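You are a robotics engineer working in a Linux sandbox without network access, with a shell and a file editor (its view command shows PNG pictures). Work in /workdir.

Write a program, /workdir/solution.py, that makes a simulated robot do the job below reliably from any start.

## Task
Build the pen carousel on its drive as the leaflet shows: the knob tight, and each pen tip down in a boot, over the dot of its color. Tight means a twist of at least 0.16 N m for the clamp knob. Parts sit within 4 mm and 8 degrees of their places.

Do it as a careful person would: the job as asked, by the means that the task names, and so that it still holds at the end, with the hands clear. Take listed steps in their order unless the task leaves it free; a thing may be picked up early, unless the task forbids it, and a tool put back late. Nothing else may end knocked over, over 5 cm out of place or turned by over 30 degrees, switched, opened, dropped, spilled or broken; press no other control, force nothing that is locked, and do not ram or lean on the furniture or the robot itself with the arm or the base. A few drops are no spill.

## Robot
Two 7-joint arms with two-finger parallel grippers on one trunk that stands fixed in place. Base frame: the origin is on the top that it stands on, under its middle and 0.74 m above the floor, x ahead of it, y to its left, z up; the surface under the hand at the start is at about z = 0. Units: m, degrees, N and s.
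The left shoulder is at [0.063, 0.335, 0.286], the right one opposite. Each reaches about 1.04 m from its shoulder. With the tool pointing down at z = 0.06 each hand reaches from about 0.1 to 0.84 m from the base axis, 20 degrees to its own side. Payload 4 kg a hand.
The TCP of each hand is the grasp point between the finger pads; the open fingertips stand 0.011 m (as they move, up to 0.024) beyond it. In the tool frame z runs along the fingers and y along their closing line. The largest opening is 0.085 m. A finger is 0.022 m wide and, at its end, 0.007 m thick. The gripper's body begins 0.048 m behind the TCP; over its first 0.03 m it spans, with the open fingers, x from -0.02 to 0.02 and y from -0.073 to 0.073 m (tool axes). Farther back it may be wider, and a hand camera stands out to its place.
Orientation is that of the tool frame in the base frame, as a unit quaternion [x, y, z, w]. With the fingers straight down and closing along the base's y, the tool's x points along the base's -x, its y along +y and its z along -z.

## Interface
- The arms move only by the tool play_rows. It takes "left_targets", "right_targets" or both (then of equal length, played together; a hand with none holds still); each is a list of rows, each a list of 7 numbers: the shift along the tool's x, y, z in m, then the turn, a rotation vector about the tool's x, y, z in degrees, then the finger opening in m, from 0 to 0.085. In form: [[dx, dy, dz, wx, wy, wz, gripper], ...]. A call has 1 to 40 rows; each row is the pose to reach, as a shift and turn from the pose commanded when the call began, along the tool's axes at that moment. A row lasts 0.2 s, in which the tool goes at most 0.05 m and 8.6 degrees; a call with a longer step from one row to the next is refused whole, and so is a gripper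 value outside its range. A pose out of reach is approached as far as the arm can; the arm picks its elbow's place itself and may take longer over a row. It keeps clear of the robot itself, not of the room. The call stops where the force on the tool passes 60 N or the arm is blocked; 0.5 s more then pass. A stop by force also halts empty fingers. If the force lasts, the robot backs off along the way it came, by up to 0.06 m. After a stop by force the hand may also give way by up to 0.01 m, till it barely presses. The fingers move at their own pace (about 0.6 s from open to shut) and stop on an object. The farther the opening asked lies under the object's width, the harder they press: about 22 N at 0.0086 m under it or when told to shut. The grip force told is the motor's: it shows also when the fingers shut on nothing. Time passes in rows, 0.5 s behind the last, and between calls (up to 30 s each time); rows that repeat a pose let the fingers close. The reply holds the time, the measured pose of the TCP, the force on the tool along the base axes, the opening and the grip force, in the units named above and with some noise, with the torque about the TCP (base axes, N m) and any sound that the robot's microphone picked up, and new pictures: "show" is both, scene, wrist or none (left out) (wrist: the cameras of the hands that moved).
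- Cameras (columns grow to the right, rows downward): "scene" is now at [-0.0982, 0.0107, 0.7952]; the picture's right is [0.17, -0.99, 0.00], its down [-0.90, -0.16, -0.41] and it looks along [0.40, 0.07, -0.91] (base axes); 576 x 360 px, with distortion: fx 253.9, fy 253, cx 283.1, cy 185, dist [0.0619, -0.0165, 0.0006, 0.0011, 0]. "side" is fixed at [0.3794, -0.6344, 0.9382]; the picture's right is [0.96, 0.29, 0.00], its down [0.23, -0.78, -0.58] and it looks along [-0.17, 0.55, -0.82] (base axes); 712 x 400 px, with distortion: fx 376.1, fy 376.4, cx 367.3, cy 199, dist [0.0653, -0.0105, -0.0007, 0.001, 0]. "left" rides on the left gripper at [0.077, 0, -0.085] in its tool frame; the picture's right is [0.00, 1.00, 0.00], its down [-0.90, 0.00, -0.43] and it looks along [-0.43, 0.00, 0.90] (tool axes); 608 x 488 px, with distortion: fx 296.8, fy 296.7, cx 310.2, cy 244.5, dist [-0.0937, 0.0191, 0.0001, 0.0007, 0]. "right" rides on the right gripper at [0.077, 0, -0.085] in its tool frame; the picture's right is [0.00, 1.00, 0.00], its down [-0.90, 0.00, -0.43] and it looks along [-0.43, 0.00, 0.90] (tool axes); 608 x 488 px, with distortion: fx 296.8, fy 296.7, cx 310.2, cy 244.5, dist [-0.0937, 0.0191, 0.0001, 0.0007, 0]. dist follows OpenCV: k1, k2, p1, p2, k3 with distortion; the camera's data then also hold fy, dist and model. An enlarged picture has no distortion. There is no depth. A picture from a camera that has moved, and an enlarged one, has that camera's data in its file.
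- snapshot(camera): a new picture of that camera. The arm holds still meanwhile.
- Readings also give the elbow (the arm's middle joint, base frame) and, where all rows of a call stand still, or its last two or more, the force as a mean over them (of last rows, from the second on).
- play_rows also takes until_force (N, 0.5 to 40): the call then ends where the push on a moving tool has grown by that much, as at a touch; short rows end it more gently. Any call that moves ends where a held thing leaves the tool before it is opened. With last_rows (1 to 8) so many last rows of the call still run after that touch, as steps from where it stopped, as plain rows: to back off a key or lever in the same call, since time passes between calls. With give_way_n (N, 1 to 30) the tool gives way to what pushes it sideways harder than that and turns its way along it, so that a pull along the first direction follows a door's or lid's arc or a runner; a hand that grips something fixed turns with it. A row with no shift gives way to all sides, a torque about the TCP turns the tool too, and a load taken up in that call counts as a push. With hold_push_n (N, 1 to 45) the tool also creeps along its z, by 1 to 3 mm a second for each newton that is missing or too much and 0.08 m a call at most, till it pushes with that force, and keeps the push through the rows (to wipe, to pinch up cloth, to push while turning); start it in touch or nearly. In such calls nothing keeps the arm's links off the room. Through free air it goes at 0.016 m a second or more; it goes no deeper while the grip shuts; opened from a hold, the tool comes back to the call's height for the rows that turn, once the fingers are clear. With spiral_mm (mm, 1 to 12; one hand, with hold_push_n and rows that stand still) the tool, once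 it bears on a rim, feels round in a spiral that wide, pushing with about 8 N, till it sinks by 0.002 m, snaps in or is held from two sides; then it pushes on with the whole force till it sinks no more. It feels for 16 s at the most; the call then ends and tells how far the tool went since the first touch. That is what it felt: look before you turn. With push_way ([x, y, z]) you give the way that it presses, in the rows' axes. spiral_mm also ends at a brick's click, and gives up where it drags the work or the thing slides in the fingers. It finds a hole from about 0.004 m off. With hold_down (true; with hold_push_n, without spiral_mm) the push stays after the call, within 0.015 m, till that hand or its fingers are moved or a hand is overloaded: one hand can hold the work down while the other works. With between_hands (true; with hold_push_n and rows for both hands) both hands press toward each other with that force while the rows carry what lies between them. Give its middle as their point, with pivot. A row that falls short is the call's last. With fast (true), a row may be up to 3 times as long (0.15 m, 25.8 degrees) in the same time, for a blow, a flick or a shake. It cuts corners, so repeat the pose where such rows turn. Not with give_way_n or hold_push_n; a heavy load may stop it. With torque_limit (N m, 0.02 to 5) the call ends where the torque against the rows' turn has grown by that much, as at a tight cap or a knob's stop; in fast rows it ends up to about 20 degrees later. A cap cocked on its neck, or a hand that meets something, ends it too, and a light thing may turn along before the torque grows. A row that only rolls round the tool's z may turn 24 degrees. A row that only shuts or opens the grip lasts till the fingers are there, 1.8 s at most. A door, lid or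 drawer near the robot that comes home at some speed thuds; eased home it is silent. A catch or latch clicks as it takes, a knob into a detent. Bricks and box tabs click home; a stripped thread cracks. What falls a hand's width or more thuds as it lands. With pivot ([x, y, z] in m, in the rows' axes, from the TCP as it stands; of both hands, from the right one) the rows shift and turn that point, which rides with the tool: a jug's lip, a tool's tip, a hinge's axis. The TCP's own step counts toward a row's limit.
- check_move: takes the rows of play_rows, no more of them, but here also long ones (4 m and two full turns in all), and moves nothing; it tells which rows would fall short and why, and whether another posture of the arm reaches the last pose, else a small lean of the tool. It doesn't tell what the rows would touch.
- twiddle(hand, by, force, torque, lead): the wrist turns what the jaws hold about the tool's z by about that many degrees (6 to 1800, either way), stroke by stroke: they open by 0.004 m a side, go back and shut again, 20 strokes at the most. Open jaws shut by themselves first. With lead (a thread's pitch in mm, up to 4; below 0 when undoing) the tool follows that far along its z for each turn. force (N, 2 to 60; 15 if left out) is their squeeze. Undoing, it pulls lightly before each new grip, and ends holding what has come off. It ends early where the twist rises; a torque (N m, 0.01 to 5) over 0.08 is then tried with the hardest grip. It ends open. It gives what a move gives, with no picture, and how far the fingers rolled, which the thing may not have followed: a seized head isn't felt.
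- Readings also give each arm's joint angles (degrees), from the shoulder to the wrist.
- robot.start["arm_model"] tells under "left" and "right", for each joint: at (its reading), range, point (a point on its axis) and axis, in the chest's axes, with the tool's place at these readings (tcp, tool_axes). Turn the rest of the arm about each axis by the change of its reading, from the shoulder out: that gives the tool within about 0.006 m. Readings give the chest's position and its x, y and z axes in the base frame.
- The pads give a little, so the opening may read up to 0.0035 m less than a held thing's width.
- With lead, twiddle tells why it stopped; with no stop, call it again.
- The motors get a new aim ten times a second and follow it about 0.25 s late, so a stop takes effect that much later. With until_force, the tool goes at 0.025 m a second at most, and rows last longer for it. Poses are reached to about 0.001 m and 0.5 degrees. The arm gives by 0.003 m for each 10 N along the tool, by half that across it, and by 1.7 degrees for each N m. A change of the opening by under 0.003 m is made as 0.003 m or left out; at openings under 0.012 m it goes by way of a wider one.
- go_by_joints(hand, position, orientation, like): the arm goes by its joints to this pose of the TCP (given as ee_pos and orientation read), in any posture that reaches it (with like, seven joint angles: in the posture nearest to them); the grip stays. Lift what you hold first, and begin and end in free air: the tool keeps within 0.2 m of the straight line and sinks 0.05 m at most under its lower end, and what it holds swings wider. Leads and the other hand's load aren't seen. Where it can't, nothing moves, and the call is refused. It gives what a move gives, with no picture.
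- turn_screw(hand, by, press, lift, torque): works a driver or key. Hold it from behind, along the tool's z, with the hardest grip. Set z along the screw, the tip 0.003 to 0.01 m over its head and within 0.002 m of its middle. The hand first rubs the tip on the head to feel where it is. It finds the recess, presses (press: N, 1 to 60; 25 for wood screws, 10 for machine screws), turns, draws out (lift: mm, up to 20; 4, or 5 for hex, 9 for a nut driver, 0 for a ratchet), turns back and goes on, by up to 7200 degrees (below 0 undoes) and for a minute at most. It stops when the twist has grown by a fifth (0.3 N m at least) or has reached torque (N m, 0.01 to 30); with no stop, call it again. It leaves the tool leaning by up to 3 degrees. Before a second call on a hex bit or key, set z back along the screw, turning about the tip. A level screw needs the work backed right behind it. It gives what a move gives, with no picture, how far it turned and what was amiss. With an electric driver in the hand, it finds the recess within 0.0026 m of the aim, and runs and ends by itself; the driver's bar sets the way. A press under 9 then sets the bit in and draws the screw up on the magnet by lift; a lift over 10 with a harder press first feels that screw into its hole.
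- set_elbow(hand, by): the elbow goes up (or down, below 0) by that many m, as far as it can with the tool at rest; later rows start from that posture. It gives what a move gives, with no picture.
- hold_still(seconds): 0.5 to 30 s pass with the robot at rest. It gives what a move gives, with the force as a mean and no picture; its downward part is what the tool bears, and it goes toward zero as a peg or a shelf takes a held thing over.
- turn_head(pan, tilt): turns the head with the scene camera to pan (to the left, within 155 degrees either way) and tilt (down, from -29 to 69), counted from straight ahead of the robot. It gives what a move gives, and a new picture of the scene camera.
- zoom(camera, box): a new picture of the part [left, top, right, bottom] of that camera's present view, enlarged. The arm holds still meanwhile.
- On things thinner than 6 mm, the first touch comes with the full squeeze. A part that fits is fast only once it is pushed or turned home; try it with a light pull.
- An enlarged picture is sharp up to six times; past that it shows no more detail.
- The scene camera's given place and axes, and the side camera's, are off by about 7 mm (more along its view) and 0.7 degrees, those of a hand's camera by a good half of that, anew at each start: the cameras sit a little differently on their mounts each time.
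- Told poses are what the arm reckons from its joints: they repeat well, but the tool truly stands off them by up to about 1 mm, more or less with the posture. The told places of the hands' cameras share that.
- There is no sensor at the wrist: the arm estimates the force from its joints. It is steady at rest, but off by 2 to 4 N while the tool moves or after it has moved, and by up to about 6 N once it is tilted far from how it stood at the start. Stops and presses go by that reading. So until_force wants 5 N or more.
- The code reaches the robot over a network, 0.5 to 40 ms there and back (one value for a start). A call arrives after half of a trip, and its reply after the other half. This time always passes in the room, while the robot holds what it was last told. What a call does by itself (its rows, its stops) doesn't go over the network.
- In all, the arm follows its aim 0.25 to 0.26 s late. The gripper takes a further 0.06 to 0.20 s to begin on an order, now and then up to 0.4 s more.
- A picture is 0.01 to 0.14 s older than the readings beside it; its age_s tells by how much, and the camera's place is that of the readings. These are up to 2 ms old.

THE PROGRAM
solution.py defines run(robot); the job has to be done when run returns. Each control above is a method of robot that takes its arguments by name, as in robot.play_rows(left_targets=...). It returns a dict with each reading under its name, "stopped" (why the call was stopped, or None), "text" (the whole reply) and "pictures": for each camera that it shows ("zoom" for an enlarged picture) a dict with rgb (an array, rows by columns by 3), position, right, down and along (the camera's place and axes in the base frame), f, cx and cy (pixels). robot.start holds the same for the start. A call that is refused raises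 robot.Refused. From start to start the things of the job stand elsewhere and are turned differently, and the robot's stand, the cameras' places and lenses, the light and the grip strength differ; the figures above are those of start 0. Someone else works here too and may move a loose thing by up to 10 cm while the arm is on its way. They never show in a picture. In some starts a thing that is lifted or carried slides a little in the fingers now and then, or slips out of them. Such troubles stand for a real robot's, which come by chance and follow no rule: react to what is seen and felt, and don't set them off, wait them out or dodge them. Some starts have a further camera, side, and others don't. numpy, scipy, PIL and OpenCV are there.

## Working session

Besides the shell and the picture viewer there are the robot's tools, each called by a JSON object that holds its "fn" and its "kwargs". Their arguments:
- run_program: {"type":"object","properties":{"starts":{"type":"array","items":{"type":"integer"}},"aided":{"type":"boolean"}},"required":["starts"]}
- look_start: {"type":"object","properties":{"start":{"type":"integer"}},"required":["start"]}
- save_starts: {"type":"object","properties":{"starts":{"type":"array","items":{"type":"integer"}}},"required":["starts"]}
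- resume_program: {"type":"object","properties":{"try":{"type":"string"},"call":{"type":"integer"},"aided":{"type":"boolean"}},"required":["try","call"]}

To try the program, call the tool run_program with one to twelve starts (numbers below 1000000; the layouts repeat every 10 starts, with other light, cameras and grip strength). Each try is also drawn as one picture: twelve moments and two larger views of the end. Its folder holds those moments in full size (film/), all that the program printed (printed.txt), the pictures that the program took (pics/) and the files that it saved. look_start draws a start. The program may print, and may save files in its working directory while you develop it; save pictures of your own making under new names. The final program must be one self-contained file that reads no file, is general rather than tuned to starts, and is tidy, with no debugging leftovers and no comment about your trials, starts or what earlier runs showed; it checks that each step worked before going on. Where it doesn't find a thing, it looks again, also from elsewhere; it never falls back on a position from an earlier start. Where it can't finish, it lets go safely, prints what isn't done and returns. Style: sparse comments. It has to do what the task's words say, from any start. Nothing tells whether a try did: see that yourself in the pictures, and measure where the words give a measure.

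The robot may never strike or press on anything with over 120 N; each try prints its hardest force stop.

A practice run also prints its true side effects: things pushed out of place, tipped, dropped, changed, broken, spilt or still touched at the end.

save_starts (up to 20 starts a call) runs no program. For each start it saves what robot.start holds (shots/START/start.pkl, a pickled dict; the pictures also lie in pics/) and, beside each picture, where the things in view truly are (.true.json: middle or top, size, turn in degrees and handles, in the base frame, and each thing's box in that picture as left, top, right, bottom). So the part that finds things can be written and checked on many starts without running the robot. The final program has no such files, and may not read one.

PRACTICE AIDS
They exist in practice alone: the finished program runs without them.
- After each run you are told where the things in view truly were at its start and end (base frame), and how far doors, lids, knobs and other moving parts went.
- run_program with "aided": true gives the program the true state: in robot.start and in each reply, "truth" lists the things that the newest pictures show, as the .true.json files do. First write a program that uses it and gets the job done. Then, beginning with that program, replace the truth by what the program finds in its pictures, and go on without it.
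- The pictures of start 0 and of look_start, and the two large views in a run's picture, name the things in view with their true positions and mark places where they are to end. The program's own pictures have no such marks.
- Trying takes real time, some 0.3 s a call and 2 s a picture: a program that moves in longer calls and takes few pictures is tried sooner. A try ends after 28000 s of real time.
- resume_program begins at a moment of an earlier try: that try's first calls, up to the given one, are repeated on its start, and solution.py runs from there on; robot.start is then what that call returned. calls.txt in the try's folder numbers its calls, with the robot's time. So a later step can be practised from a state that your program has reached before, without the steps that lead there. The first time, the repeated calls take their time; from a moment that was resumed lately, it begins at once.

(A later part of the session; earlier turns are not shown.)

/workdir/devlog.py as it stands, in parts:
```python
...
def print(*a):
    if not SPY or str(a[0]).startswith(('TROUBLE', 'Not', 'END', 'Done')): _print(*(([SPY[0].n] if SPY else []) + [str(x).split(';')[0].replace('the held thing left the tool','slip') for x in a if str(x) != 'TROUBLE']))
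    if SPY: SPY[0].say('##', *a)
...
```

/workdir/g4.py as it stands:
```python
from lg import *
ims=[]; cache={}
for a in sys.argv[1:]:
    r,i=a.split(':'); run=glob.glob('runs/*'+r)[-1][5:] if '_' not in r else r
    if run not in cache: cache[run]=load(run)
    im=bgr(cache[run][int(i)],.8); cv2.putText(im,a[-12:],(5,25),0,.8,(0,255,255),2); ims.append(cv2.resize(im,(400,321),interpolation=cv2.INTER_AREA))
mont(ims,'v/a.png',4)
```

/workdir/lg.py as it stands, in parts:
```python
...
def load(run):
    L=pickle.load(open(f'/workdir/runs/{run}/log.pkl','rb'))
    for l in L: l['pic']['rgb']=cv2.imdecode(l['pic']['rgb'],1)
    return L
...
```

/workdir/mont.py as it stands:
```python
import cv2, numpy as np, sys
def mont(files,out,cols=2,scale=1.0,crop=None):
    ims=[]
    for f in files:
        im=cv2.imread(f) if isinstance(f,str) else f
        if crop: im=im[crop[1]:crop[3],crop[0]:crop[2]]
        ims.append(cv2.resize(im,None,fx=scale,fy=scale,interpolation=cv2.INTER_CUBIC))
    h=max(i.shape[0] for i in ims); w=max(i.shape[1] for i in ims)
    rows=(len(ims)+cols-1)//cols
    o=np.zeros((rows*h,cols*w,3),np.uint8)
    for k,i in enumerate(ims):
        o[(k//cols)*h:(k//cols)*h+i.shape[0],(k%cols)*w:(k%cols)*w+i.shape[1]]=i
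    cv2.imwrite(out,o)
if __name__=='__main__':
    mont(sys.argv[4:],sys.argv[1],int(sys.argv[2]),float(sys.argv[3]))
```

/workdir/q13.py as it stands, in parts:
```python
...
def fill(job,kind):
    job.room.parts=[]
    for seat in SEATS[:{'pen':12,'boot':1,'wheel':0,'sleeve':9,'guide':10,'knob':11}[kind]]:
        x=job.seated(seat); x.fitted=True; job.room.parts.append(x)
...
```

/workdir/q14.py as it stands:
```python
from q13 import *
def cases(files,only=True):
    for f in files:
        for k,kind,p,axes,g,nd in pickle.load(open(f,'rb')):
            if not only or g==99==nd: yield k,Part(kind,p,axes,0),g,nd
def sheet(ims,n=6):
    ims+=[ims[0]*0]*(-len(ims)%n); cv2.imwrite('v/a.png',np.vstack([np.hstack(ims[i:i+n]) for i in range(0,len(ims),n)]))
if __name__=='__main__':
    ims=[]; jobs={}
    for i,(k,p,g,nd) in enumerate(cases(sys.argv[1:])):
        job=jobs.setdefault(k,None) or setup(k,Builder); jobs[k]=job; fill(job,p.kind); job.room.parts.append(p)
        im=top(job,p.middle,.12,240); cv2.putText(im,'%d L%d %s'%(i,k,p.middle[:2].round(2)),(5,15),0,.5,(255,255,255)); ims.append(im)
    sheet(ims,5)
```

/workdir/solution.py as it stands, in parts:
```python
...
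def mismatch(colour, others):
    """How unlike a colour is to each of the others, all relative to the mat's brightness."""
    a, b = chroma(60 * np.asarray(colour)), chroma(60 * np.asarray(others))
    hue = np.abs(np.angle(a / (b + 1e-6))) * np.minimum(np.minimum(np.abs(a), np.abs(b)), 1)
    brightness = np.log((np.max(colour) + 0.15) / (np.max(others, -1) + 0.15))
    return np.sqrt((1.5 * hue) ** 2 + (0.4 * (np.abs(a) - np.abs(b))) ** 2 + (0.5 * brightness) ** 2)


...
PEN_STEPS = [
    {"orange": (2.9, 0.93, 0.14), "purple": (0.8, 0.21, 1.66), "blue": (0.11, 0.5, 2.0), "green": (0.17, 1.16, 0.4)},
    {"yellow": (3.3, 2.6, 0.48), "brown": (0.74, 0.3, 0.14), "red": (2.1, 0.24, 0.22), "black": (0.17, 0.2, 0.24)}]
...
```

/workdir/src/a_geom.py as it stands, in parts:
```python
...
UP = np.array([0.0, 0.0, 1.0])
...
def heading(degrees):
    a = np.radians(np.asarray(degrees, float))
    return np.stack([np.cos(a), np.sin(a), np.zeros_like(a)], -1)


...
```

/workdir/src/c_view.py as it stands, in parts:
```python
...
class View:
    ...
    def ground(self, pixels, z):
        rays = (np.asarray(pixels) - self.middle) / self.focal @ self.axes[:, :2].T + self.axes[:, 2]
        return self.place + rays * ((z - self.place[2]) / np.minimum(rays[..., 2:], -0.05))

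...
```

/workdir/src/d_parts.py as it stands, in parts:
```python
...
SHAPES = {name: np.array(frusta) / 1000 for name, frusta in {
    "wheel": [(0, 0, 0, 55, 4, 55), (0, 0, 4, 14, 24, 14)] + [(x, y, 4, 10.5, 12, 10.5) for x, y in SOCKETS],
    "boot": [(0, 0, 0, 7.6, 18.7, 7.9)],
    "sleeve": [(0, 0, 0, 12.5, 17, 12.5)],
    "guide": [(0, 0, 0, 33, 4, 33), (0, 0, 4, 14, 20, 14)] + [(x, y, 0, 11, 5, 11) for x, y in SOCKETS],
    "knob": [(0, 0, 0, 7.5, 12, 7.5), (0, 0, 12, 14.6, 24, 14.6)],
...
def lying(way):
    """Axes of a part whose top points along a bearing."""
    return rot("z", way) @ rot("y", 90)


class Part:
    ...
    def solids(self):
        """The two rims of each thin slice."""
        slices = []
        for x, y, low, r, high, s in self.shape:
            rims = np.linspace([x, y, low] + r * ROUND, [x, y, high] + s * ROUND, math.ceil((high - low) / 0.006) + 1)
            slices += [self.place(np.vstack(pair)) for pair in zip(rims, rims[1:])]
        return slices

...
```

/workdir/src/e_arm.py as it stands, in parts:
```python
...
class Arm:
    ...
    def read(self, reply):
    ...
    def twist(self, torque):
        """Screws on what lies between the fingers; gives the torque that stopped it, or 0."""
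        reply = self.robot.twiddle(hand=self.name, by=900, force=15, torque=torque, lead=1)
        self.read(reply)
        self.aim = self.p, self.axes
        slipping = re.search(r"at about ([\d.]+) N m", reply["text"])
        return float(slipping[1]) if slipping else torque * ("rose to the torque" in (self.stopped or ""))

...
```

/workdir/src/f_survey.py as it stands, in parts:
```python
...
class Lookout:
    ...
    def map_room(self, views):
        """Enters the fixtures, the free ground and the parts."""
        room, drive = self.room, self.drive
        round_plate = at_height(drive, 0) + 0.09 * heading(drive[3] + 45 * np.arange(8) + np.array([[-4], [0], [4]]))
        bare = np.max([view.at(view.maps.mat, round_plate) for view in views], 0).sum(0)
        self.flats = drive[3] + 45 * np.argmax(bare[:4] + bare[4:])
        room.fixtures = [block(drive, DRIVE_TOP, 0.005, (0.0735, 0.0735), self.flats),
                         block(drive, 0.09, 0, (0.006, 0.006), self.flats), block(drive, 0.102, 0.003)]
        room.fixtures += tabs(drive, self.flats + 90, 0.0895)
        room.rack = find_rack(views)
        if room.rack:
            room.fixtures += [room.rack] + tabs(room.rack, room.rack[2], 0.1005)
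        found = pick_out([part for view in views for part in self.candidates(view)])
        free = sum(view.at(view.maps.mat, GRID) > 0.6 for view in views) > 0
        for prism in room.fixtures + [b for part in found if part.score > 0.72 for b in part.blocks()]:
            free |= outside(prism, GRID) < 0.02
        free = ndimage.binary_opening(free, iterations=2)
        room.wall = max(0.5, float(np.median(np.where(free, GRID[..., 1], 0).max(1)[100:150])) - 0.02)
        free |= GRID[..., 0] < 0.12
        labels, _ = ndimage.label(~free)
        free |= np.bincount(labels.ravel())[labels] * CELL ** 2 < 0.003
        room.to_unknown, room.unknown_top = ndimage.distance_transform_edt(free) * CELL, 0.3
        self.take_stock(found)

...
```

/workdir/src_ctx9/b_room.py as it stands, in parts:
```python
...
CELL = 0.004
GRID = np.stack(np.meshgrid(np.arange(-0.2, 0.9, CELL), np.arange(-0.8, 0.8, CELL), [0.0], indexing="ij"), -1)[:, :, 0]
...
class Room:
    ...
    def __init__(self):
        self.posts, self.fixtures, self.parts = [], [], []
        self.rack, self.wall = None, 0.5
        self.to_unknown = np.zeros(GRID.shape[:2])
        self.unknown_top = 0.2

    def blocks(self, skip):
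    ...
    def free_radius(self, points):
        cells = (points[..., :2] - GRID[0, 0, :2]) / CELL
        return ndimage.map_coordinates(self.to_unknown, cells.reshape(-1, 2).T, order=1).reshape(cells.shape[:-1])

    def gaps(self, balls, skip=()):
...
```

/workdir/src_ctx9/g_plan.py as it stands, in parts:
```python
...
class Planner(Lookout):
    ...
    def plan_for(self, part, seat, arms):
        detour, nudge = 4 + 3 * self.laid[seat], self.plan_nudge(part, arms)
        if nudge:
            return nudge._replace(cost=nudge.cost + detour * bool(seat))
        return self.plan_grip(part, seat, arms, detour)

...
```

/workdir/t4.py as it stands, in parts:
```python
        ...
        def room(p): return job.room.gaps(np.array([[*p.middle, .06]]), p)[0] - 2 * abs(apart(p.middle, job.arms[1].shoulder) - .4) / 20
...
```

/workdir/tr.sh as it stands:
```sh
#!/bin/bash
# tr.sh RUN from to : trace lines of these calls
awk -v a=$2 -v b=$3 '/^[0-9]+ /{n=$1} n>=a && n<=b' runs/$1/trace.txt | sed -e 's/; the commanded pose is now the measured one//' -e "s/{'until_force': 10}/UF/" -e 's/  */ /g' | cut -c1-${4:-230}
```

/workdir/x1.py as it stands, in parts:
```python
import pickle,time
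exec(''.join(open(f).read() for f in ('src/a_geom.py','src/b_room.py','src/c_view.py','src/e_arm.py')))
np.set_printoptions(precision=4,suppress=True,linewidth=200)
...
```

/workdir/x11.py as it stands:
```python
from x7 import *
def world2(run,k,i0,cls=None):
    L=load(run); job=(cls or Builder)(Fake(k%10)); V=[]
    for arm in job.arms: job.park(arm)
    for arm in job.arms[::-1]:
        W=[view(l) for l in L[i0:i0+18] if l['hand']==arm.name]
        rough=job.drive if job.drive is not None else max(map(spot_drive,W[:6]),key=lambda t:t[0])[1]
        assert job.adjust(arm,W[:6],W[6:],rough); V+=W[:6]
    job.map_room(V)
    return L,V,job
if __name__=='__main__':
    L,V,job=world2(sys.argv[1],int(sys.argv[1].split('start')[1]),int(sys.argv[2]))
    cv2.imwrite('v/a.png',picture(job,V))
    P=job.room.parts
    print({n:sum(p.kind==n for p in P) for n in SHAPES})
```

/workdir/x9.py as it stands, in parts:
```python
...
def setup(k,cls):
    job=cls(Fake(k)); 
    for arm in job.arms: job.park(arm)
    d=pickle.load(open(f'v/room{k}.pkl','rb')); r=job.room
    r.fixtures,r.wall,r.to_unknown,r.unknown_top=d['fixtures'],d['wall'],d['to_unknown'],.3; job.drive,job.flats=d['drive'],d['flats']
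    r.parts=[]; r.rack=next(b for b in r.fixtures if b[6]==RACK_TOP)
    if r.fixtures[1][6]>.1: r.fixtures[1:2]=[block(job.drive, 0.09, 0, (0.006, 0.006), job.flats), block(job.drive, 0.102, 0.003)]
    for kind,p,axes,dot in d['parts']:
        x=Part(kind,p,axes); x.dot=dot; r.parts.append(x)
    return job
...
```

```bash
cd /workdir && python3 - <<'E'
def sub(f,a,b):
    s=open(f).read(); assert s.count(a)==1,(f,a,s.count(a)); open(f,'w').write(s.replace(a,b))
sub('src/b_room.py','''        self.to_unknown = np.zeros(GRID.shape[:2])
        self.unknown_top = 0.2
''','''        self.to_unknown, self.unknown_top = np.zeros(GRID.shape[:2]), 0.2
        self.lean = np.zeros(GRID.shape[1])

    def enter_ground(self, free, drive):
        """Takes over a map of the free ground. The straight edge behind the drive is the leaflet, which leans back."""
        self.to_unknown, self.unknown_top = ndimage.distance_transform_edt(free) * CELL, 0.3
        edge = GRID[free.argmin(0), 0, 0]
        self.lean = 0.45 * (np.abs(edge - np.interp(drive[1], GRID[0, :, 1], edge)) < 0.015)
''')
sub('src/b_room.py','''        cells = (points[..., :2] - GRID[0, 0, :2]) / CELL
''','''        cells = (points[..., :2] - GRID[0, 0, :2]) / CELL
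        cells[..., 0] -= np.interp(points[..., 1], GRID[0, :, 1], self.lean) * points[..., 2] / CELL
''')
sub('src/f_survey.py','''        room.to_unknown, room.unknown_top = ndimage.distance_transform_edt(free) * CELL, 0.3
''','''        room.enter_ground(free, drive)
''')
sub('x9.py',"; job.drive,job.flats=d['drive'],d['flats']","; job.drive,job.flats=d['drive'],d['flats']; r.enter_ground(r.to_unknown>0,job.drive)")
E
cat > q23.py <<'E'
# parts at the leaflet's foot
from q14 import *
rng=np.random.default_rng(1); kind=sys.argv[1]
for k in map(int,sys.argv[3:]):
    job=setup(k,Builder); fill(job,kind); r=job.room; ys=GRID[0,r.lean>0,1]; edge=GRID[(r.to_unknown>0).argmin(0),0,0]; x0=np.interp(job.drive[1],GRID[0,:,1],edge)
    print(k,'span',ys.min().round(3),ys.max().round(3),len(ys)*CELL,'foot',x0.round(3),end=': '); lean=r.lean
    for i in range(int(sys.argv[2])):
        way=rng.uniform(0,360); c=np.array([0,job.drive[1]+rng.uniform(-.2,.2),0])
        p=Part('pen',c+.0082*UP-.0275*heading(way),lying(way),0) if kind=='pen' else Part(kind,c+SHAPES[kind][:,3].max()*UP,lying(way))
        p.p[0]+=x0-np.vstack(p.solids())[:,0].max()-rng.uniform(0,.006); r.parts.append(p); o=[]
        for r.lean in (0*lean,lean):
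            g=job.plan_for(p,None,job.arms); o.append('%.0f%s'%(g.cost,'n'*(g.stroke is not None)) if g else '-')
        print('%d:%s/%s'%(way,*o),end=' ',flush=True); r.parts.remove(p)
    print()
E
(timeout 500 python3 q23.py pen 10 0 2 4 > v/o1.txt 2>&1 &  timeout 500 python3 q23.py boot 5 1 3 5 6 7 8 9 > v/o2.txt 2>&1; wait); cat v/o1.txt v/o2.txt | cut -c1-220
```

```text
0 span -0.2 0.576 0.428 foot 0.564: 184:1/1 341:1/1 297:5n/1 9:1/1 118:4/2 163:1/0 73:8n/3 100:-/3 346:1/1 99:-/3 
2 span -0.668 0.148 0.428 foot 0.52: 185:1/1 279:10n/3 14:1/1 22:1/1 213:1/1 183:1/1 53:2/1 1 span -0.184 0.588 0.432 foot 0.508: 184:4/1 341:-/4 297:5/4 9:-/4 118:-/5 
3 span -0.648 0.568 0.44 foot 0.564: 163:1/1 73:5/4 100:4/4 346:-/5 99:4/4 
5 span -0.656 0.556 0.444 foot 0.56: 185:1/1 279:4/4 14:-/3 22:5/3 213:1/1 
6 span -0.66 0.08 0.428 foot 0.552: 183:1/1 53:5/3 283:5/4 68:5/4 310:5/4 
7 span -0.66 0.552 0.436 foot 0.512: 98:6/5 259:5/4 77:5/4 346:-/4 322:-/4 
8 span -0.652 0.104 0.428 foot 0.564: 8:4/3 297:4/4 88:4/4 299:6/4 59:6/4 
9 span -0.652 0.568 0.34800000000000003 foot 0.544: 248:4/4 2:3/3 38:-/4 261:6/4 312:6/4 
```

```bash
cd /workdir && python3 - <<'E'
def sub(f,a,b):
    s=open(f).read(); assert s.count(a)==1,(f,a,s.count(a)); open(f,'w').write(s.replace(a,b))
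sub('src/b_room.py','''        edge = GRID[free.argmin(0), 0, 0]
        self.lean = 0.45 * (np.abs(edge - np.interp(drive[1], GRID[0, :, 1], edge)) < 0.015)
''','''        edge, behind = GRID[free.argmin(0), 0, 0], np.abs(GRID[0, :, 1] - drive[1]) < 0.21
        self.lean = 0.45 * (behind & (edge > np.median(edge[behind]) - 0.015))
''')
sub('q23.py','for r.lean in (0*lean,lean)','for r.lean in (lean,)'); sub('q23.py',"'%d:%s/%s'","'%d:%s'")
E
(timeout 400 python3 q23.py pen 14 2 4 > v/o1.txt 2>&1 &  timeout 400 python3 q23.py pen 14 9 7 > v/o2.txt 2>&1; wait); cat v/o1.txt v/o2.txt | cut -c1-220
```

```text
2 span -0.284 0.132 0.42 foot 0.52: 184:1 341:1 297:1 9:1 118:2 163:1 73:4 100:3 346:1 99:4n 185:1 279:3 14:1 22:1 
Traceback (most recent call last):
  File "/workdir/q23.py", line 5, in <module>
    job=setup(k,Builder); fill(job,kind); r=job.room; ys=GRID[0,r.lean>0,1]; edge=GRID[(r.to_unknown>0).argmin(0),0,0]; x0=np.interp(job.drive[1],GRID[0,:,1],edge)
  File "/workdir/x9.py", line 7, in setup
    d=pickle.load(open(f'v/room{k}.pkl','rb')); r=job.room
                  ~~~~^^^^^^^^^^^^^^^^^^^^^^^
FileNotFoundError: [Errno 2] No such file or directory: 'v/room4.pkl'
9 span -0.232 0.184 0.42 foot 0.544: 184:1 341:1 297:1 9:1 118:1 163:1 73:1 100:3 346:1 99:2 185:1 279:4 14:1 22:1 
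7 span -0.284 0.132 0.42 foot 0.512: 213:1 183:1 53:0 283:3 68:3 310:1 98:5 259:3 77:3 346:1 322:1 8:1 297:1 88:4n 
```

```bash
cd /workdir && python3 - <<'E'
from lg import *
D=[d for d in pickle.load(open('v/colours.pkl','rb')) if d[1]=='seated' and d[2]==0]
C=[c for s in PEN_STEPS for c in s.values()]; res=Counter(); worst=9
for d in D:
    M=np.array([mismatch(c,d[4]) for c in C]); a=linear_sum_assignment(M)[1]; res[tuple(a.tolist())]+=1
    worst=min(worst,min(M[i,a[j]]+M[j,a[i]]-M[i,a[i]]-M[j,a[j]] for i in range(8) for j in range(i)))
print(res,worst)
E
./mk.sh && python3 -m py_compile solution.py && cat mk.sh final.sh t3.py
```

```text
Counter({(1, 0, 7, 6, 3, 2, 5, 4): 96}) 1.1605631162550922
#!/bin/sh
cat src/*.py devlog.py ${1:-t3.py} > solution.py && python -m py_compile solution.py
#!/bin/sh
cat src/*.py | grep -v '# DEV$' > solution.py && python -m py_compile solution.py && wc solution.py
final_run = run
def run(robot):
    robot = Spy(robot)
    try: final_run(robot)
    finally: dump()
```

{"fn": "run_program", "kwargs": {"starts": [120,121,122,123,124,125,126,127], "aided": true}}

```text
start 120: the program ran to its end; ended at 1453 s after 551 calls; force stops 0; side effects: none; picture: runs/031_start120/film.png
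truly, at the start (base frame, m): carousel wheel middle [0.402, 0.28, 0.012], turned -96.0 degrees; rubber boot middle [0.392, -0.106, 0.01], turned -179.0 degrees; rubber boot middle [0.278, 0.223, 0.01], turned 129.0 degrees; rubber boot middle [0.204, 0.172, 0.01], turned 59.0 degrees; rubber boot middle [0.088, 0.145, 0.01], turned 167.0 degrees; rubber boot middle [0.504, -0.044, 0.01], turned -12.0 degrees; rubber boot middle [0.363, 0.143, 0.01], turned -75.0 degrees; rubber boot middle [0.26, 0.283, 0.01], turned -19.0 degrees; rubber boot middle [0.205, 0.334, 0.01], turned 7.0 degrees; spacer sleeve middle [0.408, -0.165, 0.009], turned -179.0 degrees; pen guide middle [0.502, -0.292, 0.01], turned 74.0 degrees; black plotter pen middle [0.303, -0.112, 0.007], turned -82.0 degrees; red plotter pen middle [0.095, -0.148, 0.008], turned 164.0 degrees; green plotter pen middle [0.293, -0.089, 0.007], turned -123.0 degrees; blue plotter pen middle [0.215, 0.068, 0.008], turned 151.0 degrees; purple plotter pen middle [0.141, 0.033, 0.008], turned 95.0 degrees
truly, at the end (base frame, m): carousel wheel middle [0.316, 0.025, 0.041], turned -179.0 degrees; rubber boot middle [0.286, 0.054, 0.043], turned -133.0 degrees; rubber boot middle [0.345, 0.055, 0.043], turned 145.0 degrees; rubber boot middle [0.315, 0.067, 0.043], turned 45.0 degrees; rubber boot middle [0.317, -0.017, 0.043], turned 64.0 degrees; rubber boot middle [0.274, 0.024, 0.043], turned 18.0 degrees; rubber boot middle [0.287, -0.005, 0.043], turned -90.0 degrees; rubber boot middle [0.358, 0.026, 0.043], turned -5.0 degrees; rubber boot middle [0.346, -0.004, 0.043], turned 21.0 degrees; spacer sleeve middle [0.316, 0.025, 0.062], turned -134.0 degrees; pen guide middle [0.316, 0.025, 0.08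], turned 90.0 degrees; black plotter pen middle [0.274, 0.025, 0.07], turned -64.0 degrees; red plotter pen middle [0.287, -0.005, 0.07], turned 34.0 degrees; green plotter pen middle [0.316, -0.017, 0.07], turned 26.0 degrees; blue plotter pen middle [0.346, -0.004, 0.07], turned 116.0 degrees; purple plotter pen middle [0.359, 0.025, 0.07], turned 173.0 degrees
159 the fingers didn't get the boot
163 the boot isn't where it was
549 Done: the carousel is built and the knob is tight.

start 121: the program ran to its end; ended at 1175 s after 483 calls; force stops 0; side effects: none; picture: runs/031_start121/film.png
truly, at the start (base frame, m): carousel wheel middle [0.416, 0.243, 0.012], turned -17.0 degrees; rubber boot middle [0.169, 0.156, 0.01], turned -105.0 degrees; rubber boot middle [0.112, 0.211, 0.01], turned -127.0 degrees; rubber boot middle [0.383, 0.049, 0.01], turned 162.0 degrees; rubber boot middle [0.209, 0.309, 0.01], turned 144.0 degrees; rubber boot middle [0.281, -0.126, 0.01], turned 162.0 degrees; rubber boot middle [0.358, 0.393, 0.01], turned 50.0 degrees; rubber boot middle [0.244, 0.217, 0.01], turned 157.0 degrees; rubber boot middle [0.111, 0.066, 0.01], turned -14.0 degrees; spacer sleeve middle [0.411, 0.005, 0.009], turned -43.0 degrees; pen guide middle [0.238, -0.403, 0.01], turned 131.0 degrees; black plotter pen middle [0.155, -0.094, 0.008], turned 88.0 degrees; red plotter pen middle [0.319, -0.243, 0.008], turned -88.0 degrees; green plotter pen middle [0.012, -0.219, 0.008], turned 154.0 degrees; blue plotter pen middle [0.401, -0.041, 0.008], turned -98.0 degrees; purple plotter pen middle [0.289, -0.188, 0.008], turned -59.0 degrees
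truly, at the end (base frame, m): carousel wheel middle [0.266, 0.025, 0.041], turned -90.0 degrees; rubber boot middle [0.266, 0.067, 0.043], turned -120.0 degrees; rubber boot middle [0.266, -0.017, 0.043], turned -158.0 degrees; rubber boot middle [0.224, 0.025, 0.043], turned -169.0 degrees; rubber boot middle [0.295, -0.005, 0.043], turned 127.0 degrees; rubber boot middle [0.236, 0.055, 0.043], turned 132.0 degrees; rubber boot middle [0.296, 0.055, 0.043], turned -38.0 degrees; rubber boot middle [0.308, 0.026, 0.043], turned 157.0 degrees; rubber boot middle [0.236, -0.005, 0.043], turned -28.0 degrees; spacer sleeve middle [0.266, 0.025, 0.062], turned -43.0 degrees; pen guide middle [0.266, 0.025, 0.08], turned 179.0 degrees; black plotter pen middle [0.224, 0.026, 0.07], turned -131.0 degrees; red plotter pen middle [0.236, -0.004, 0.07], turned 11.0 degrees; green plotter pen middle [0.265, -0.017, 0.07], turned -165.0 degrees; blue plotter pen middle [0.295, -0.005, 0.07], turned -169.0 degrees; purple plotter pen middle [0.308, 0.024, 0.07], turned -98.0 degrees
481 Done: the carousel is built and the knob is tight.

start 122: the program ran to its end; ended at 1316 s after 549 calls; force stops 0; side effects: none; picture: runs/031_start122/film.png
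truly, at the start (base frame, m): carousel wheel middle [0.418, 0.095, 0.012], turned 53.0 degrees; rubber boot middle [0.321, 0.219, 0.01], turned -48.0 degrees; rubber boot middle [0.466, -0.138, 0.01], turned -119.0 degrees; rubber boot middle [0.12, 0.231, 0.01], turned 18.0 degrees; rubber boot middle [0.131, 0.032, 0.01], turned -72.0 degrees; rubber boot middle [0.362, 0.27, 0.01], turned -86.0 degrees; rubber boot middle [0.185, -0.185, 0.01], turned 38.0 degrees; rubber boot middle [0.216, 0.107, 0.01], turned -110.0 degrees; rubber boot middle [0.21, 0.048, 0.01], turned -127.0 degrees; spacer sleeve middle [0.018, -0.201, 0.009], turned 18.0 degrees; pen guide middle [0.321, -0.263, 0.01], turned -179.0 degrees; black plotter pen middle [0.37, -0.159, 0.008], turned -32.0 degrees; red plotter pen middle [0.405, -0.083, 0.008], turned -122.0 degrees; green plotter pen middle [0.176, -0.099, 0.008], turned -15.0 degrees; blue plotter pen middle [0.387, -0.358, 0.008], turned -118.0 degrees; purple plotter pen middle [0.342, -0.447, 0.008], turned 165.0 degrees
truly, at the end (base frame, m): carousel wheel middle [0.266, -0.075, 0.041], turned -1.0 degrees; rubber boot middle [0.297, -0.046, 0.043], turned -96.0 degrees; rubber boot middle [0.235, -0.104, 0.043], turned -119.0 degrees; rubber boot middle [0.295, -0.106, 0.043], turned 51.0 degrees; rubber boot middle [0.224, -0.074, 0.043], turned -40.0 degrees; rubber boot middle [0.308, -0.076, 0.043], turned -102.0 degrees; rubber boot middle [0.265, -0.117, 0.043], turned -37.0 degrees; rubber boot middle [0.267, -0.033, 0.043], turned -144.0 degrees; rubber boot middle [0.237, -0.045, 0.043], turned -113.0 degrees; spacer sleeve middle [0.265, -0.075, 0.062], turned 79.0 degrees; pen guide middle [0.266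, -0.075, 0.08], turned -89.0 degrees; black plotter pen middle [0.224, -0.076, 0.07], turned 19.0 degrees; red plotter pen middle [0.236, -0.105, 0.07], turned 22.0 degrees; green plotter pen middle [0.266, -0.117, 0.07], turned -64.0 degrees; blue plotter pen middle [0.296, -0.104, 0.07], turned 123.0 degrees; purple plotter pen middle [0.308, -0.075, 0.07], turned -168.0 degrees
166 the fingers didn't get the boot
170 the boot isn't where it was
546 Done: the carousel is built and the knob is tight.

start 123: the program ran to its end; ended at 989 s after 419 calls; force stops 0; side effects: none; picture: runs/031_start123/film.png
truly, at the start (base frame, m): carousel wheel middle [0.405, 0.199, 0.012], turned 120.0 degrees; rubber boot middle [0.205, -0.071, 0.01], turned -69.0 degrees; rubber boot middle [0.301, 0.347, 0.01], turned 62.0 degrees; rubber boot middle [0.361, 0.085, 0.01], turned -155.0 degrees; rubber boot middle [0.199, 0.152, 0.01], turned 98.0 degrees; rubber boot middle [0.177, 0.023, 0.01], turned 50.0 degrees; rubber boot middle [0.522, -0.124, 0.01], turned 162.0 degrees; rubber boot middle [0.406, 0.086, 0.01], turned 79.0 degrees; rubber boot middle [0.175, -0.034, 0.01], turned 33.0 degrees; spacer sleeve middle [0.17, -0.339, 0.009], turned -120.0 degrees; pen guide middle [0.464, -0.334, 0.01], turned 136.0 degrees; black plotter pen middle [0.475, -0.042, 0.008], turned 96.0 degrees; red plotter pen middle [0.358, -0.173, 0.008], turned -1.0 degrees; green plotter pen middle [0.322, -0.387, 0.008], turned 129.0 degrees; blue plotter pen middle [0.134, -0.126, 0.008], turned 174.0 degrees; purple plotter pen middle [0.21, -0.416, 0.008], turned 90.0 degrees
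truly, at the end (base frame, m): carousel wheel middle [0.316, -0.025, 0.041], turned 90.0 degrees; rubber boot middle [0.286, 0.005, 0.043], turned -70.0 degrees; rubber boot middle [0.358, -0.025, 0.043], turned 61.0 degrees; rubber boot middle [0.316, -0.067, 0.043], turned -157.0 degrees; rubber boot middle [0.346, 0.005, 0.043], turned 68.0 degrees; rubber boot middle [0.286, -0.055, 0.043], turned 7.0 degrees; rubber boot middle [0.316, 0.017, 0.043], turned -138.0 degrees; rubber boot middle [0.346, -0.055, 0.043], turned 95.0 degrees; rubber boot middle [0.274, -0.025, 0.043], turned 18.0 degrees; spacer sleeve middle [0.316, -0.025, 0.062], turned -104.0 degrees; pen guide middle [0.316, -0.025, 0.08], turned -179.0 degrees; black plotter pen middle [0.274, -0.025, 0.07], turned 153.0 degrees; red plotter pen middle [0.286, -0.055, 0.07], turned 45.0 degrees; green plotter pen middle [0.316, -0.066, 0.07], turned -154.0 degrees; blue plotter pen middle [0.346, -0.054, 0.07], turned -134.0 degrees; purple plotter pen middle [0.358, -0.025, 0.07], turned -155.0 degrees
416 Done: the carousel is built and the knob is tight.

start 124: the program ran to its end; ended at 1289 s after 494 calls; force stops 0; side effects: none; picture: runs/031_start124/film.png
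truly, at the start (base frame, m): carousel wheel middle [0.352, 0.257, 0.012], turned 7.0 degrees; rubber boot middle [0.402, 0.028, 0.01], turned -6.0 degrees; rubber boot middle [0.142, 0.118, 0.01], turned -35.0 degrees; rubber boot middle [0.408, 0.118, 0.01], turned 2.0 degrees; rubber boot middle [0.183, -0.086, 0.01], turned -161.0 degrees; rubber boot middle [0.374, -0.215, 0.01], turned -140.0 degrees; rubber boot middle [0.338, 0.091, 0.01], turned 144.0 degrees; rubber boot middle [0.265, 0.092, 0.01], turned -130.0 degrees; rubber boot middle [0.339, 0.139, 0.01], turned 11.0 degrees; spacer sleeve middle [0.496, -0.04, 0.009], turned 176.0 degrees; pen guide middle [0.374, -0.329, 0.01], turned 172.0 degrees; black plotter pen middle [0.487, -0.227, 0.008], turned -127.0 degrees; red plotter pen middle [0.209, -0.213, 0.008], turned 120.0 degrees; green plotter pen middle [0.154, -0.302, 0.008], turned 94.0 degrees; blue plotter pen middle [0.133, -0.015, 0.008], turned 148.0 degrees; purple plotter pen middle [0.33, -0.42, 0.008], turned 87.0 degrees
truly, at the end (base frame, m): carousel wheel middle [0.316, -0.075, 0.041], turned 1.0 degrees; rubber boot middle [0.274, -0.076, 0.043], turned -18.0 degrees; rubber boot middle [0.345, -0.044, 0.043], turned -66.0 degrees; rubber boot middle [0.316, -0.117, 0.043], turned 32.0 degrees; rubber boot middle [0.285, -0.046, 0.043], turned -174.0 degrees; rubber boot middle [0.315, -0.033, 0.043], turned -76.0 degrees; rubber boot middle [0.287, -0.105, 0.043], turned 158.0 degrees; rubber boot middle [0.346, -0.104, 0.043], turned 140.0 degrees; rubber boot middle [0.358, -0.074, 0.043], turned -18.0 degrees; spacer sleeve middle [0.316, -0.075, 0.062], turned 174.0 degrees; pen guide middle [0.316, -0.075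, 0.08], turned -179.0 degrees; black plotter pen middle [0.274, -0.076, 0.07], turned -175.0 degrees; red plotter pen middle [0.287, -0.106, 0.07], turned 105.0 degrees; green plotter pen middle [0.317, -0.117, 0.07], turned -100.0 degrees; blue plotter pen middle [0.346, -0.104, 0.07], turned -147.0 degrees; purple plotter pen middle [0.358, -0.074, 0.07], turned -114.0 degrees
156 the boot doesn't seem to sit right
173 stopped (right hand): slip
322 stopped in row 5 (left hand): slip
492 Done: the carousel is built and the knob is tight.

start 125: the program ran to its end; ended at 1652 s after 648 calls; force stops 0; side effects: none; picture: runs/031_start125/film.png
truly, at the start (base frame, m): carousel wheel middle [0.341, 0.339, 0.012], turned -149.0 degrees; rubber boot middle [0.452, 0.002, 0.01], turned 173.0 degrees; rubber boot middle [0.459, 0.09, 0.01], turned 163.0 degrees; rubber boot middle [0.168, 0.005, 0.01], turned -9.0 degrees; rubber boot middle [0.386, 0.098, 0.01], turned 28.0 degrees; rubber boot middle [0.292, 0.111, 0.01], turned 165.0 degrees; rubber boot middle [0.522, -0.039, 0.01], turned 159.0 degrees; rubber boot middle [0.435, -0.039, 0.01], turned 3.0 degrees; rubber boot middle [0.149, 0.223, 0.01], turned 70.0 degrees; spacer sleeve middle [0.199, -0.166, 0.009], turned 119.0 degrees; pen guide middle [0.403, -0.289, 0.01], turned -28.0 degrees; black plotter pen middle [0.391, -0.174, 0.008], turned 132.0 degrees; red plotter pen middle [0.209, -0.317, 0.008], turned 8.0 degrees; green plotter pen middle [0.122, -0.02, 0.008], turned -15.0 degrees; blue plotter pen middle [0.134, -0.231, 0.008], turned -35.0 degrees; purple plotter pen middle [0.43, -0.43, 0.008], turned -147.0 degrees
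truly, at the end (base frame, m): carousel wheel middle [0.316, -0.025, 0.041], turned 91.0 degrees; rubber boot middle [0.347, -0.054, 0.043], turned 158.0 degrees; rubber boot middle [0.315, 0.017, 0.043], turned 118.0 degrees; rubber boot middle [0.286, 0.004, 0.043], turned 22.0 degrees; rubber boot middle [0.345, 0.005, 0.043], turned 22.0 degrees; rubber boot middle [0.358, -0.024, 0.043], turned -172.0 degrees; rubber boot middle [0.317, -0.067, 0.043], turned -141.0 degrees; rubber boot middle [0.287, -0.055, 0.043], turned -10.0 degrees; rubber boot middle [0.274, -0.026, 0.043], turned 8.0 degrees; spacer sleeve middle [0.316, -0.025, 0.062], turned 148.0 degrees; pen guide middle [0.316, -0.025, 0.08], turned 0.0 degrees; black plotter pen middle [0.274, -0.025, 0.07], turned 88.0 degrees; red plotter pen middle [0.287, -0.054, 0.07], turned 32.0 degrees; green plotter pen middle [0.316, -0.067, 0.07], turned -133.0 degrees; blue plotter pen middle [0.346, -0.054, 0.07], turned -146.0 degrees; purple plotter pen middle [0.358, -0.024, 0.07], turned -53.0 degrees
64 stopped (left hand): slip
94 stopped in row 5 (left hand): slip
460 the black pen doesn't seem to sit right
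644 Done: the carousel is built and the knob is tight.

start 126: the program ran to its end; ended at 1244 s after 507 calls; force stops 0; side effects: none; picture: runs/031_start126/film.png
truly, at the start (base frame, m): carousel wheel middle [0.072, 0.164, 0.012], turned -149.0 degrees; rubber boot middle [0.477, -0.162, 0.01], turned 3.0 degrees; rubber boot middle [0.336, 0.13, 0.01], turned 59.0 degrees; rubber boot middle [0.455, 0.221, 0.01], turned 32.0 degrees; rubber boot middle [0.415, 0.115, 0.01], turned 111.0 degrees; rubber boot middle [0.339, -0.295, 0.01], turned -8.0 degrees; rubber boot middle [0.252, 0.111, 0.01], turned -81.0 degrees; rubber boot middle [0.237, 0.172, 0.01], turned -88.0 degrees; rubber boot middle [0.198, -0.013, 0.01], turned -164.0 degrees; spacer sleeve middle [0.382, 0.011, 0.009], turned -56.0 degrees; pen guide middle [0.407, -0.461, 0.01], turned 65.0 degrees; black plotter pen middle [0.336, -0.248, 0.008], turned -73.0 degrees; red plotter pen middle [0.462, -0.091, 0.008], turned 71.0 degrees; green plotter pen middle [0.223, -0.488, 0.007], turned -92.0 degrees; blue plotter pen middle [0.203, 0.039, 0.008], turned 44.0 degrees; purple plotter pen middle [0.479, -0.275, 0.008], turned -28.0 degrees
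truly, at the end (base frame, m): carousel wheel middle [0.316, -0.125, 0.041], turned 89.0 degrees; rubber boot middle [0.346, -0.096, 0.043], turned 50.0 degrees; rubber boot middle [0.286, -0.154, 0.043], turned 12.0 degrees; rubber boot middle [0.345, -0.155, 0.043], turned -45.0 degrees; rubber boot middle [0.274, -0.124, 0.043], turned 127.0 degrees; rubber boot middle [0.358, -0.125, 0.043], turned 21.0 degrees; rubber boot middle [0.287, -0.095, 0.043], turned -84.0 degrees; rubber boot middle [0.315, -0.167, 0.043], turned -86.0 degrees; rubber boot middle [0.316, -0.083, 0.043], turned -165.0 degrees; spacer sleeve middle [0.317, -0.125, 0.062], turned -40.0 degrees; pen guide middle [0.316, -0.125, 0.08], turned 179.0 degrees; black plotter pen middle [0.274, -0.125, 0.07], turned -93.0 degrees; red plotter pen middle [0.286, -0.154, 0.07], turned -87.0 degrees; green plotter pen middle [0.315, -0.167, 0.07], turned -125.0 degrees; blue plotter pen middle [0.345, -0.156, 0.07], turned 178.0 degrees; purple plotter pen middle [0.358, -0.126, 0.07], turned -121.0 degrees
504 Done: the carousel is built and the knob is tight.

start 127: the program ran to its end; ended at 1482 s after 580 calls; force stops 0; side effects: none; picture: runs/031_start127/film.png
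truly, at the start (base frame, m): carousel wheel middle [0.399, 0.086, 0.012], turned -165.0 degrees; rubber boot middle [0.253, 0.246, 0.01], turned 8.0 degrees; rubber boot middle [0.475, -0.06, 0.01], turned -89.0 degrees; rubber boot middle [0.235, 0.048, 0.01], turned 130.0 degrees; rubber boot middle [0.127, 0.039, 0.01], turned -14.0 degrees; rubber boot middle [0.415, -0.202, 0.01], turned 59.0 degrees; rubber boot middle [0.446, -0.022, 0.01], turned 20.0 degrees; rubber boot middle [0.305, 0.194, 0.01], turned -176.0 degrees; rubber boot middle [0.439, 0.222, 0.01], turned 179.0 degrees; spacer sleeve middle [0.345, -0.203, 0.009], turned 18.0 degrees; pen guide middle [0.348, -0.295, 0.01], turned 179.0 degrees; black plotter pen middle [0.379, -0.068, 0.008], turned 50.0 degrees; red plotter pen middle [0.135, -0.159, 0.008], turned 90.0 degrees; green plotter pen middle [0.124, -0.046, 0.008], turned 124.0 degrees; blue plotter pen middle [0.018, -0.103, 0.008], turned -58.0 degrees; purple plotter pen middle [0.184, -0.422, 0.007], turned 90.0 degrees
truly, at the end (base frame, m): carousel wheel middle [0.266, -0.075, 0.041], turned -180.0 degrees; rubber boot middle [0.308, -0.075, 0.043], turned 7.0 degrees; rubber boot middle [0.266, -0.117, 0.043], turned 168.0 degrees; rubber boot middle [0.236, -0.046, 0.043], turned 144.0 degrees; rubber boot middle [0.224, -0.075, 0.043], turned 16.0 degrees; rubber boot middle [0.296, -0.105, 0.043], turned 135.0 degrees; rubber boot middle [0.236, -0.104, 0.043], turned 7.0 degrees; rubber boot middle [0.266, -0.033, 0.043], turned 64.0 degrees; rubber boot middle [0.296, -0.045, 0.043], turned 178.0 degrees; spacer sleeve middle [0.266, -0.075, 0.062], turned 64.0 degrees; pen guide middle [0.266, -0.075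, 0.08], turned -92.0 degrees; black plotter pen middle [0.224, -0.073, 0.07], turned -1.0 degrees; red plotter pen middle [0.235, -0.103, 0.07], turned -12.0 degrees; green plotter pen middle [0.264, -0.117, 0.07], turned -177.0 degrees; blue plotter pen middle [0.294, -0.106, 0.07], turned -87.0 degrees; purple plotter pen middle [0.308, -0.077, 0.07], turned -58.0 degrees
256 the fingers didn't get the green pen
261 the green pen isn't where it was
571 Done: the carousel is built and the knob is tight.
```

```bash
cd /workdir; ./tr.sh 031_start120 155 172 150 | grep -v "^[0-9]* go_b"; echo; ./tr.sh 031_start124 149 166 150| grep -v "^[0-9]* go_b"; echo; ./tr.sh 031_start125 452 470 170| grep -v "^[0-9]* go_b"
```

```text
156 zoom r [224, 156, 403, 299] # 45
## track boot [ 1.053 -0.1669 0. ] 1.00 1.0 open 0.79
## take boot None right cost 1.2 [0.0876 0.145 0.0093] 0.016 0.028 0
157 play r 291+2.2 [0.0874 0.1449 0.0703] q [ 56 52 -53 97 49 57 53] F [1.1, 1.9, 1.8] w 0.0281 0.0 (2, [-1.1, -0.2, 50.0, 28.0]) 
158 play r 293+2.1 [0.0878 0.1449 0.0357] q [ 57 55 -50 98 52 53 50] F [-0.5, 0.4, 3.1] w 0.0281 0.0 (8, [0.0, 0.0, 35.0, 28.0]) UF 
159 play r 294+0.9 [0.0878 0.1449 0.0356] q [ 57 55 -50 98 52 53 50] F [-0.5, 0.3, 3.1] w 0.0079 0.1 (1, [0.0, 0.0, 0.0, 8.0]) 
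## TROUBLE the fingers didn't get the boot
160 play r 294+0.9 [0.0878 0.1448 0.0356] q [ 57 55 -50 98 52 53 50] F [-0.6, 0.3, 3.1] w 0.0139 0.1 (1, [0.0, 0.0, 0.0, 13.9]) 
161 play r 296+1.9 [0.0878 0.1446 0.1604] q [ 53 45 -60 92 42 67 58] F [-0.2, -0.3, 3.1] w 0.0139 0.0 (7, [-0.2, -0.2, -124.4, 13.9]) 
163 zoom r [224, 156, 402, 298] # 46
## track boot [-5.4889 0.9897 0. ] 0.08 0.09 open -0.90
## TROUBLE the boot isn't where it was
164 play r 302+1.3 [0.1123 0.1306 0.1601] q [ 48 33 -38 101 8 46 65] F [-0.3, 1.2, 2.7] w 0.0139 0.1 (3, [11.1, -0.0, -41.6, 13.9]) 
166 zoom r [124, 0, 484, 290] # 47
168 zoom r [203, 117, 423, 293] # 48
172 zoom r [202, 116, 423, 293] # 49

149 play r 298+0.9 [ 0.2856 -0.1039 0.1602] q [ 42 14 -4 122 2 45 28] F [2.0, -0.3, -1.7] w 0.0121 14.1 (1, [0.7, -2.4, -0.0, 8.0]) 
150 play r 303+4.6 [ 0.2855 -0.104 0.072 ] q [ 44 26 -1 128 2 26 28] F [-0.4, 0.5, -0.6] w 0.0121 13.9 (19, [0.4, 0.0, 90.9, 8.0]) UF stopped in row 1
## feel 3.3 [ 0.0683 -0.2231 2.7495]
151 play r 304+0.7 [ 0.2855 -0.104 0.072 ] q [ 44 26 -1 128 2 26 28] F [-0.4, 0.5, -0.8] w 0.0121 14.4 (1, [0.0, 0.0, 0.0, 8.0]) 
152 play r 312+8.4 [ 0.2884 -0.1076 0.0677] q [ 42 26 -2 129 2 24 29] F [-0.6, 2.9, -0.5] w 0.0117 13.9 (1, [0.0, 0.0, 0.0, 8.0]) {'hold_push_n': 6, '
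## seat Seat(kind='boot', dot=5) fall -1.0 cost 1.1 [ 2.9683 -3.8231 -1.5505]
153 play r 313+0.9 [ 0.2882 -0.1077 0.0663] q [ 42 26 -2 130 2 24 29] F [-0.3, 1.8, -1.7] w 0.0211 0.0 (1, [0.0, 0.0, 0.0, 21.0]) 
154 play r 314+1.1 [ 0.2887 -0.1073 0.1023] q [ 41 21 -3 127 2 31 30] F [-0.9, 0.4, -2.6] w 0.0211 0.1 (3, [0.4, 0.1, -35.0, 21.0]) 
155 play r 315+0.9 [ 0.2861 -0.1034 0.1536] q [ 41 14 -4 123 1 42 29] F [0.1, -0.4, -4.7] w 0.0211 0.0 (2, [3.9, -3.6, -51.5, 21.0]) 
156 zoom r [252, 184, 375, 282] # 44
## confirm boot [ 1.6742 -1.1061 0.2878] 0.94
## TROUBLE the boot doesn't seem to sit right
158 zoom r [124, 0, 484, 290] # 45
160 zoom r [203, 121, 421, 296] # 46
162 zoom r [203, 121, 421, 296] # 47
164 zoom r [203, 121, 421, 296] # 48
## hunt boot 5 [ 0.2895 -0.1161 0.01 ] 3
## locate boot [ 0.2886 -0.1058 0.0432] [-0.02 -0.01 1. ] support 0.86 colour 0.76 open 1.47
166 zoom r [224, 160, 400, 302] # 49
## track boot [1.3592 0.2553 0. ] 0.99 0.99 open 0.79

453 zoom r [209, 197, 403, 353] # 121
## load pen [-0.7145 0.4343 -0.4314] 0.64 [-1.1359 -1.9491 1.9444] 0.64
## pen [ 0.1551 0.3875 -1.3316] [-1.2787 -2.6116 2.1953] 0.60
454 zoom r [51, 0, 393, 275] # 122
## carrier [-0.7275 0.5499 0.6961] 2.5 0.78
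455 play r 1183+0.9 [ 0.2799 -0.0456 0.1861] q [ 9 25 0 134 -68 58 -27] F [0.7, -1.8, 1.9] w 0.0121 30.1 (1, [0.4, -0.9, 0.9, 4.0]) 
456 play r 1186+3.9 [ 0.2804 -0.0455 0.1062] q [ 8 41 -2 136 -80 53 -7] F [-1.6, -0.2, 3.5] w 0.0121 30.6 (17, [63.8, -2.6, 48.3, 4.0]) UF 
## seat Seat(kind='pen', dot=4) fall 3.4 cost 0.8 [0.3594 0.4709 0.3997]
457 play r 1187+0.9 [ 0.2807 -0.046 0.1057] q [ 8 41 -2 136 -80 53 -7] F [0.1, -1.2, 1.3] w 0.0163 0.0 (1, [0.0, 0.0, 0.0, 17.0]) 
458 play r 1188+1.1 [ 0.2794 -0.0465 0.1407] q [ 8 34 -1 135 -75 55 -16] F [-0.5, -1.4, 1.1] w 0.0163 0.0 (3, [-27.9, 1.1, -21.1, 17.0]) 
459 play r 1189+0.9 [ 0.299 -0.1117 0.1576] q [ -1 31 4 132 -61 62 -19] F [-0.6, -0.9, 0.9] w 0.0163 0.0 (2, [27.9, -1.1, -63.9, 17.0]) 
460 zoom r [247, 159, 370, 258] # 123
## confirm pen [ 1.4519 0.3377 -0.134 ] 0.34
## TROUBLE the black pen doesn't seem to sit right
462 zoom r [124, 0, 484, 290] # 124
464 zoom r [198, 119, 417, 295] # 125
466 zoom r [199, 118, 418, 294] # 126
468 zoom r [199, 119, 418, 294] # 127
## hunt pen 4 [0.2539 0.0128 0.01 ] 3
## locate pen [0.2582 0.0124 0.0358] [-0.37 0.91 -0.2 ] support 0.82 colour 0.83 open 0.38
470 zoom r [213, 137, 401, 288] # 128
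## track pen [-0.0384 -0.3939 0. ] 0.91 0.91 
## colour [5, 3, 2, 4] [0.11 0.13 0.06 0.05]
## take pen 4 right cost 6.2 [0.2582 0.012 0.0358] 0.012 0.024 0
```

```bash
cd /workdir && ./tr.sh 031_start125 440 452 170; python3 g4.py 031_start125:120 031_start125:121 031_start125:122 031_start125:123
```

```text
440 zoom l [199, 112, 424, 293] # 118
441 go_b l 1139+6.4 [0.3078 0.016 0.2046] q [ 46 12 1 117 -14 40 -135] F [1.5, -0.7, -0.5] w 0.0168 0.1 
442 zoom l [198, 112, 423, 293] # 119
## review pen 0 [-0.219 0.7294 -0.4491] 0.86
## review pen 6 [ 0.8229 0.3025 -0.3594] 0.88
## review pen 7 [ 0.6283 0.374 -0.4149] 0.87
## review pen 1 [-0.3025 0.4726 -0.3787] 0.87
## colour [0, 6, 7, 1] [0.19 0.22 0.34 0.2 ]
443 go_b l 1155+16.2 [0.3586 0.3314 0.3996] q [ 0 -2 1 91 0 91 1] F [0.7, 2.1, -1.4] w 0.0168 0.0 
444 go_b r 1160+4.3 [ 0.372 -0.1499 0.1699] q [ 30 17 0 114 0 48 -50] F [0.2, -2.0, 1.7] w 0.0168 0.1 
445 go_b r 1165+5.1 [ 0.4525 -0.1208 0.0979] q [ 58 69 64 67 -36 102 -137] F [-0.4, -1.5, 2.6] w 0.0168 0.0 
446 zoom r [220, 141, 397, 282] # 120
## track pen [-0.6893 0.3932 -0. ] 0.89 0.89 
## colour [5, 3, 2, 4] [0.11 0.13 0.06 0.16]
## take pen 4 right cost 2.4 [ 0.3961 -0.171 0.0082] 0.012 0.019 35
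447 play r 1168+2.8 [ 0.4161 -0.1535 0.0632] q [ 61 69 63 81 -36 93 -133] F [1.3, 0.5, 1.6] w 0.0196 0.0 (2, [20.3, 0.3, 56.5, 19.0]) 
448 play r 1170+2.1 [ 0.416 -0.1536 0.0276] q [ 60 72 61 81 -39 90 -133] F [0.7, 1.4, 1.3] w 0.0196 0.2 (8, [-20.1, 0.0, 28.7, 19.0]) UF 
449 play r 1171+1.1 [ 0.4158 -0.1534 0.0286] q [ 60 72 62 81 -38 90 -133] F [0.6, 0.6, 0.8] w 0.0121 30.6 (1, [0.0, 0.0, 0.0, 4.0]) 
450 play r 1172+1.7 [ 0.4162 -0.1531 0.0982] q [ 61 66 65 80 -34 96 -133] F [0.2, -0.5, 0.2] w 0.0121 30.5 (5, [40.2, 0.0, -57.3, 4.0]) 
451 go_b r 1177+4.7 [ 0.372 -0.15 0.1695] q [ 31 17 2 115 -1 48 -99] F [1.0, -1.2, 0.2] w 0.0121 30.9 
452 go_b r 1182+4.5 [ 0.2797 -0.0468 0.1869] q [ 8 25 0 135 -70 57 -24] F [-1.0, -1.9, 0.6] w 0.0121 30.4 
```

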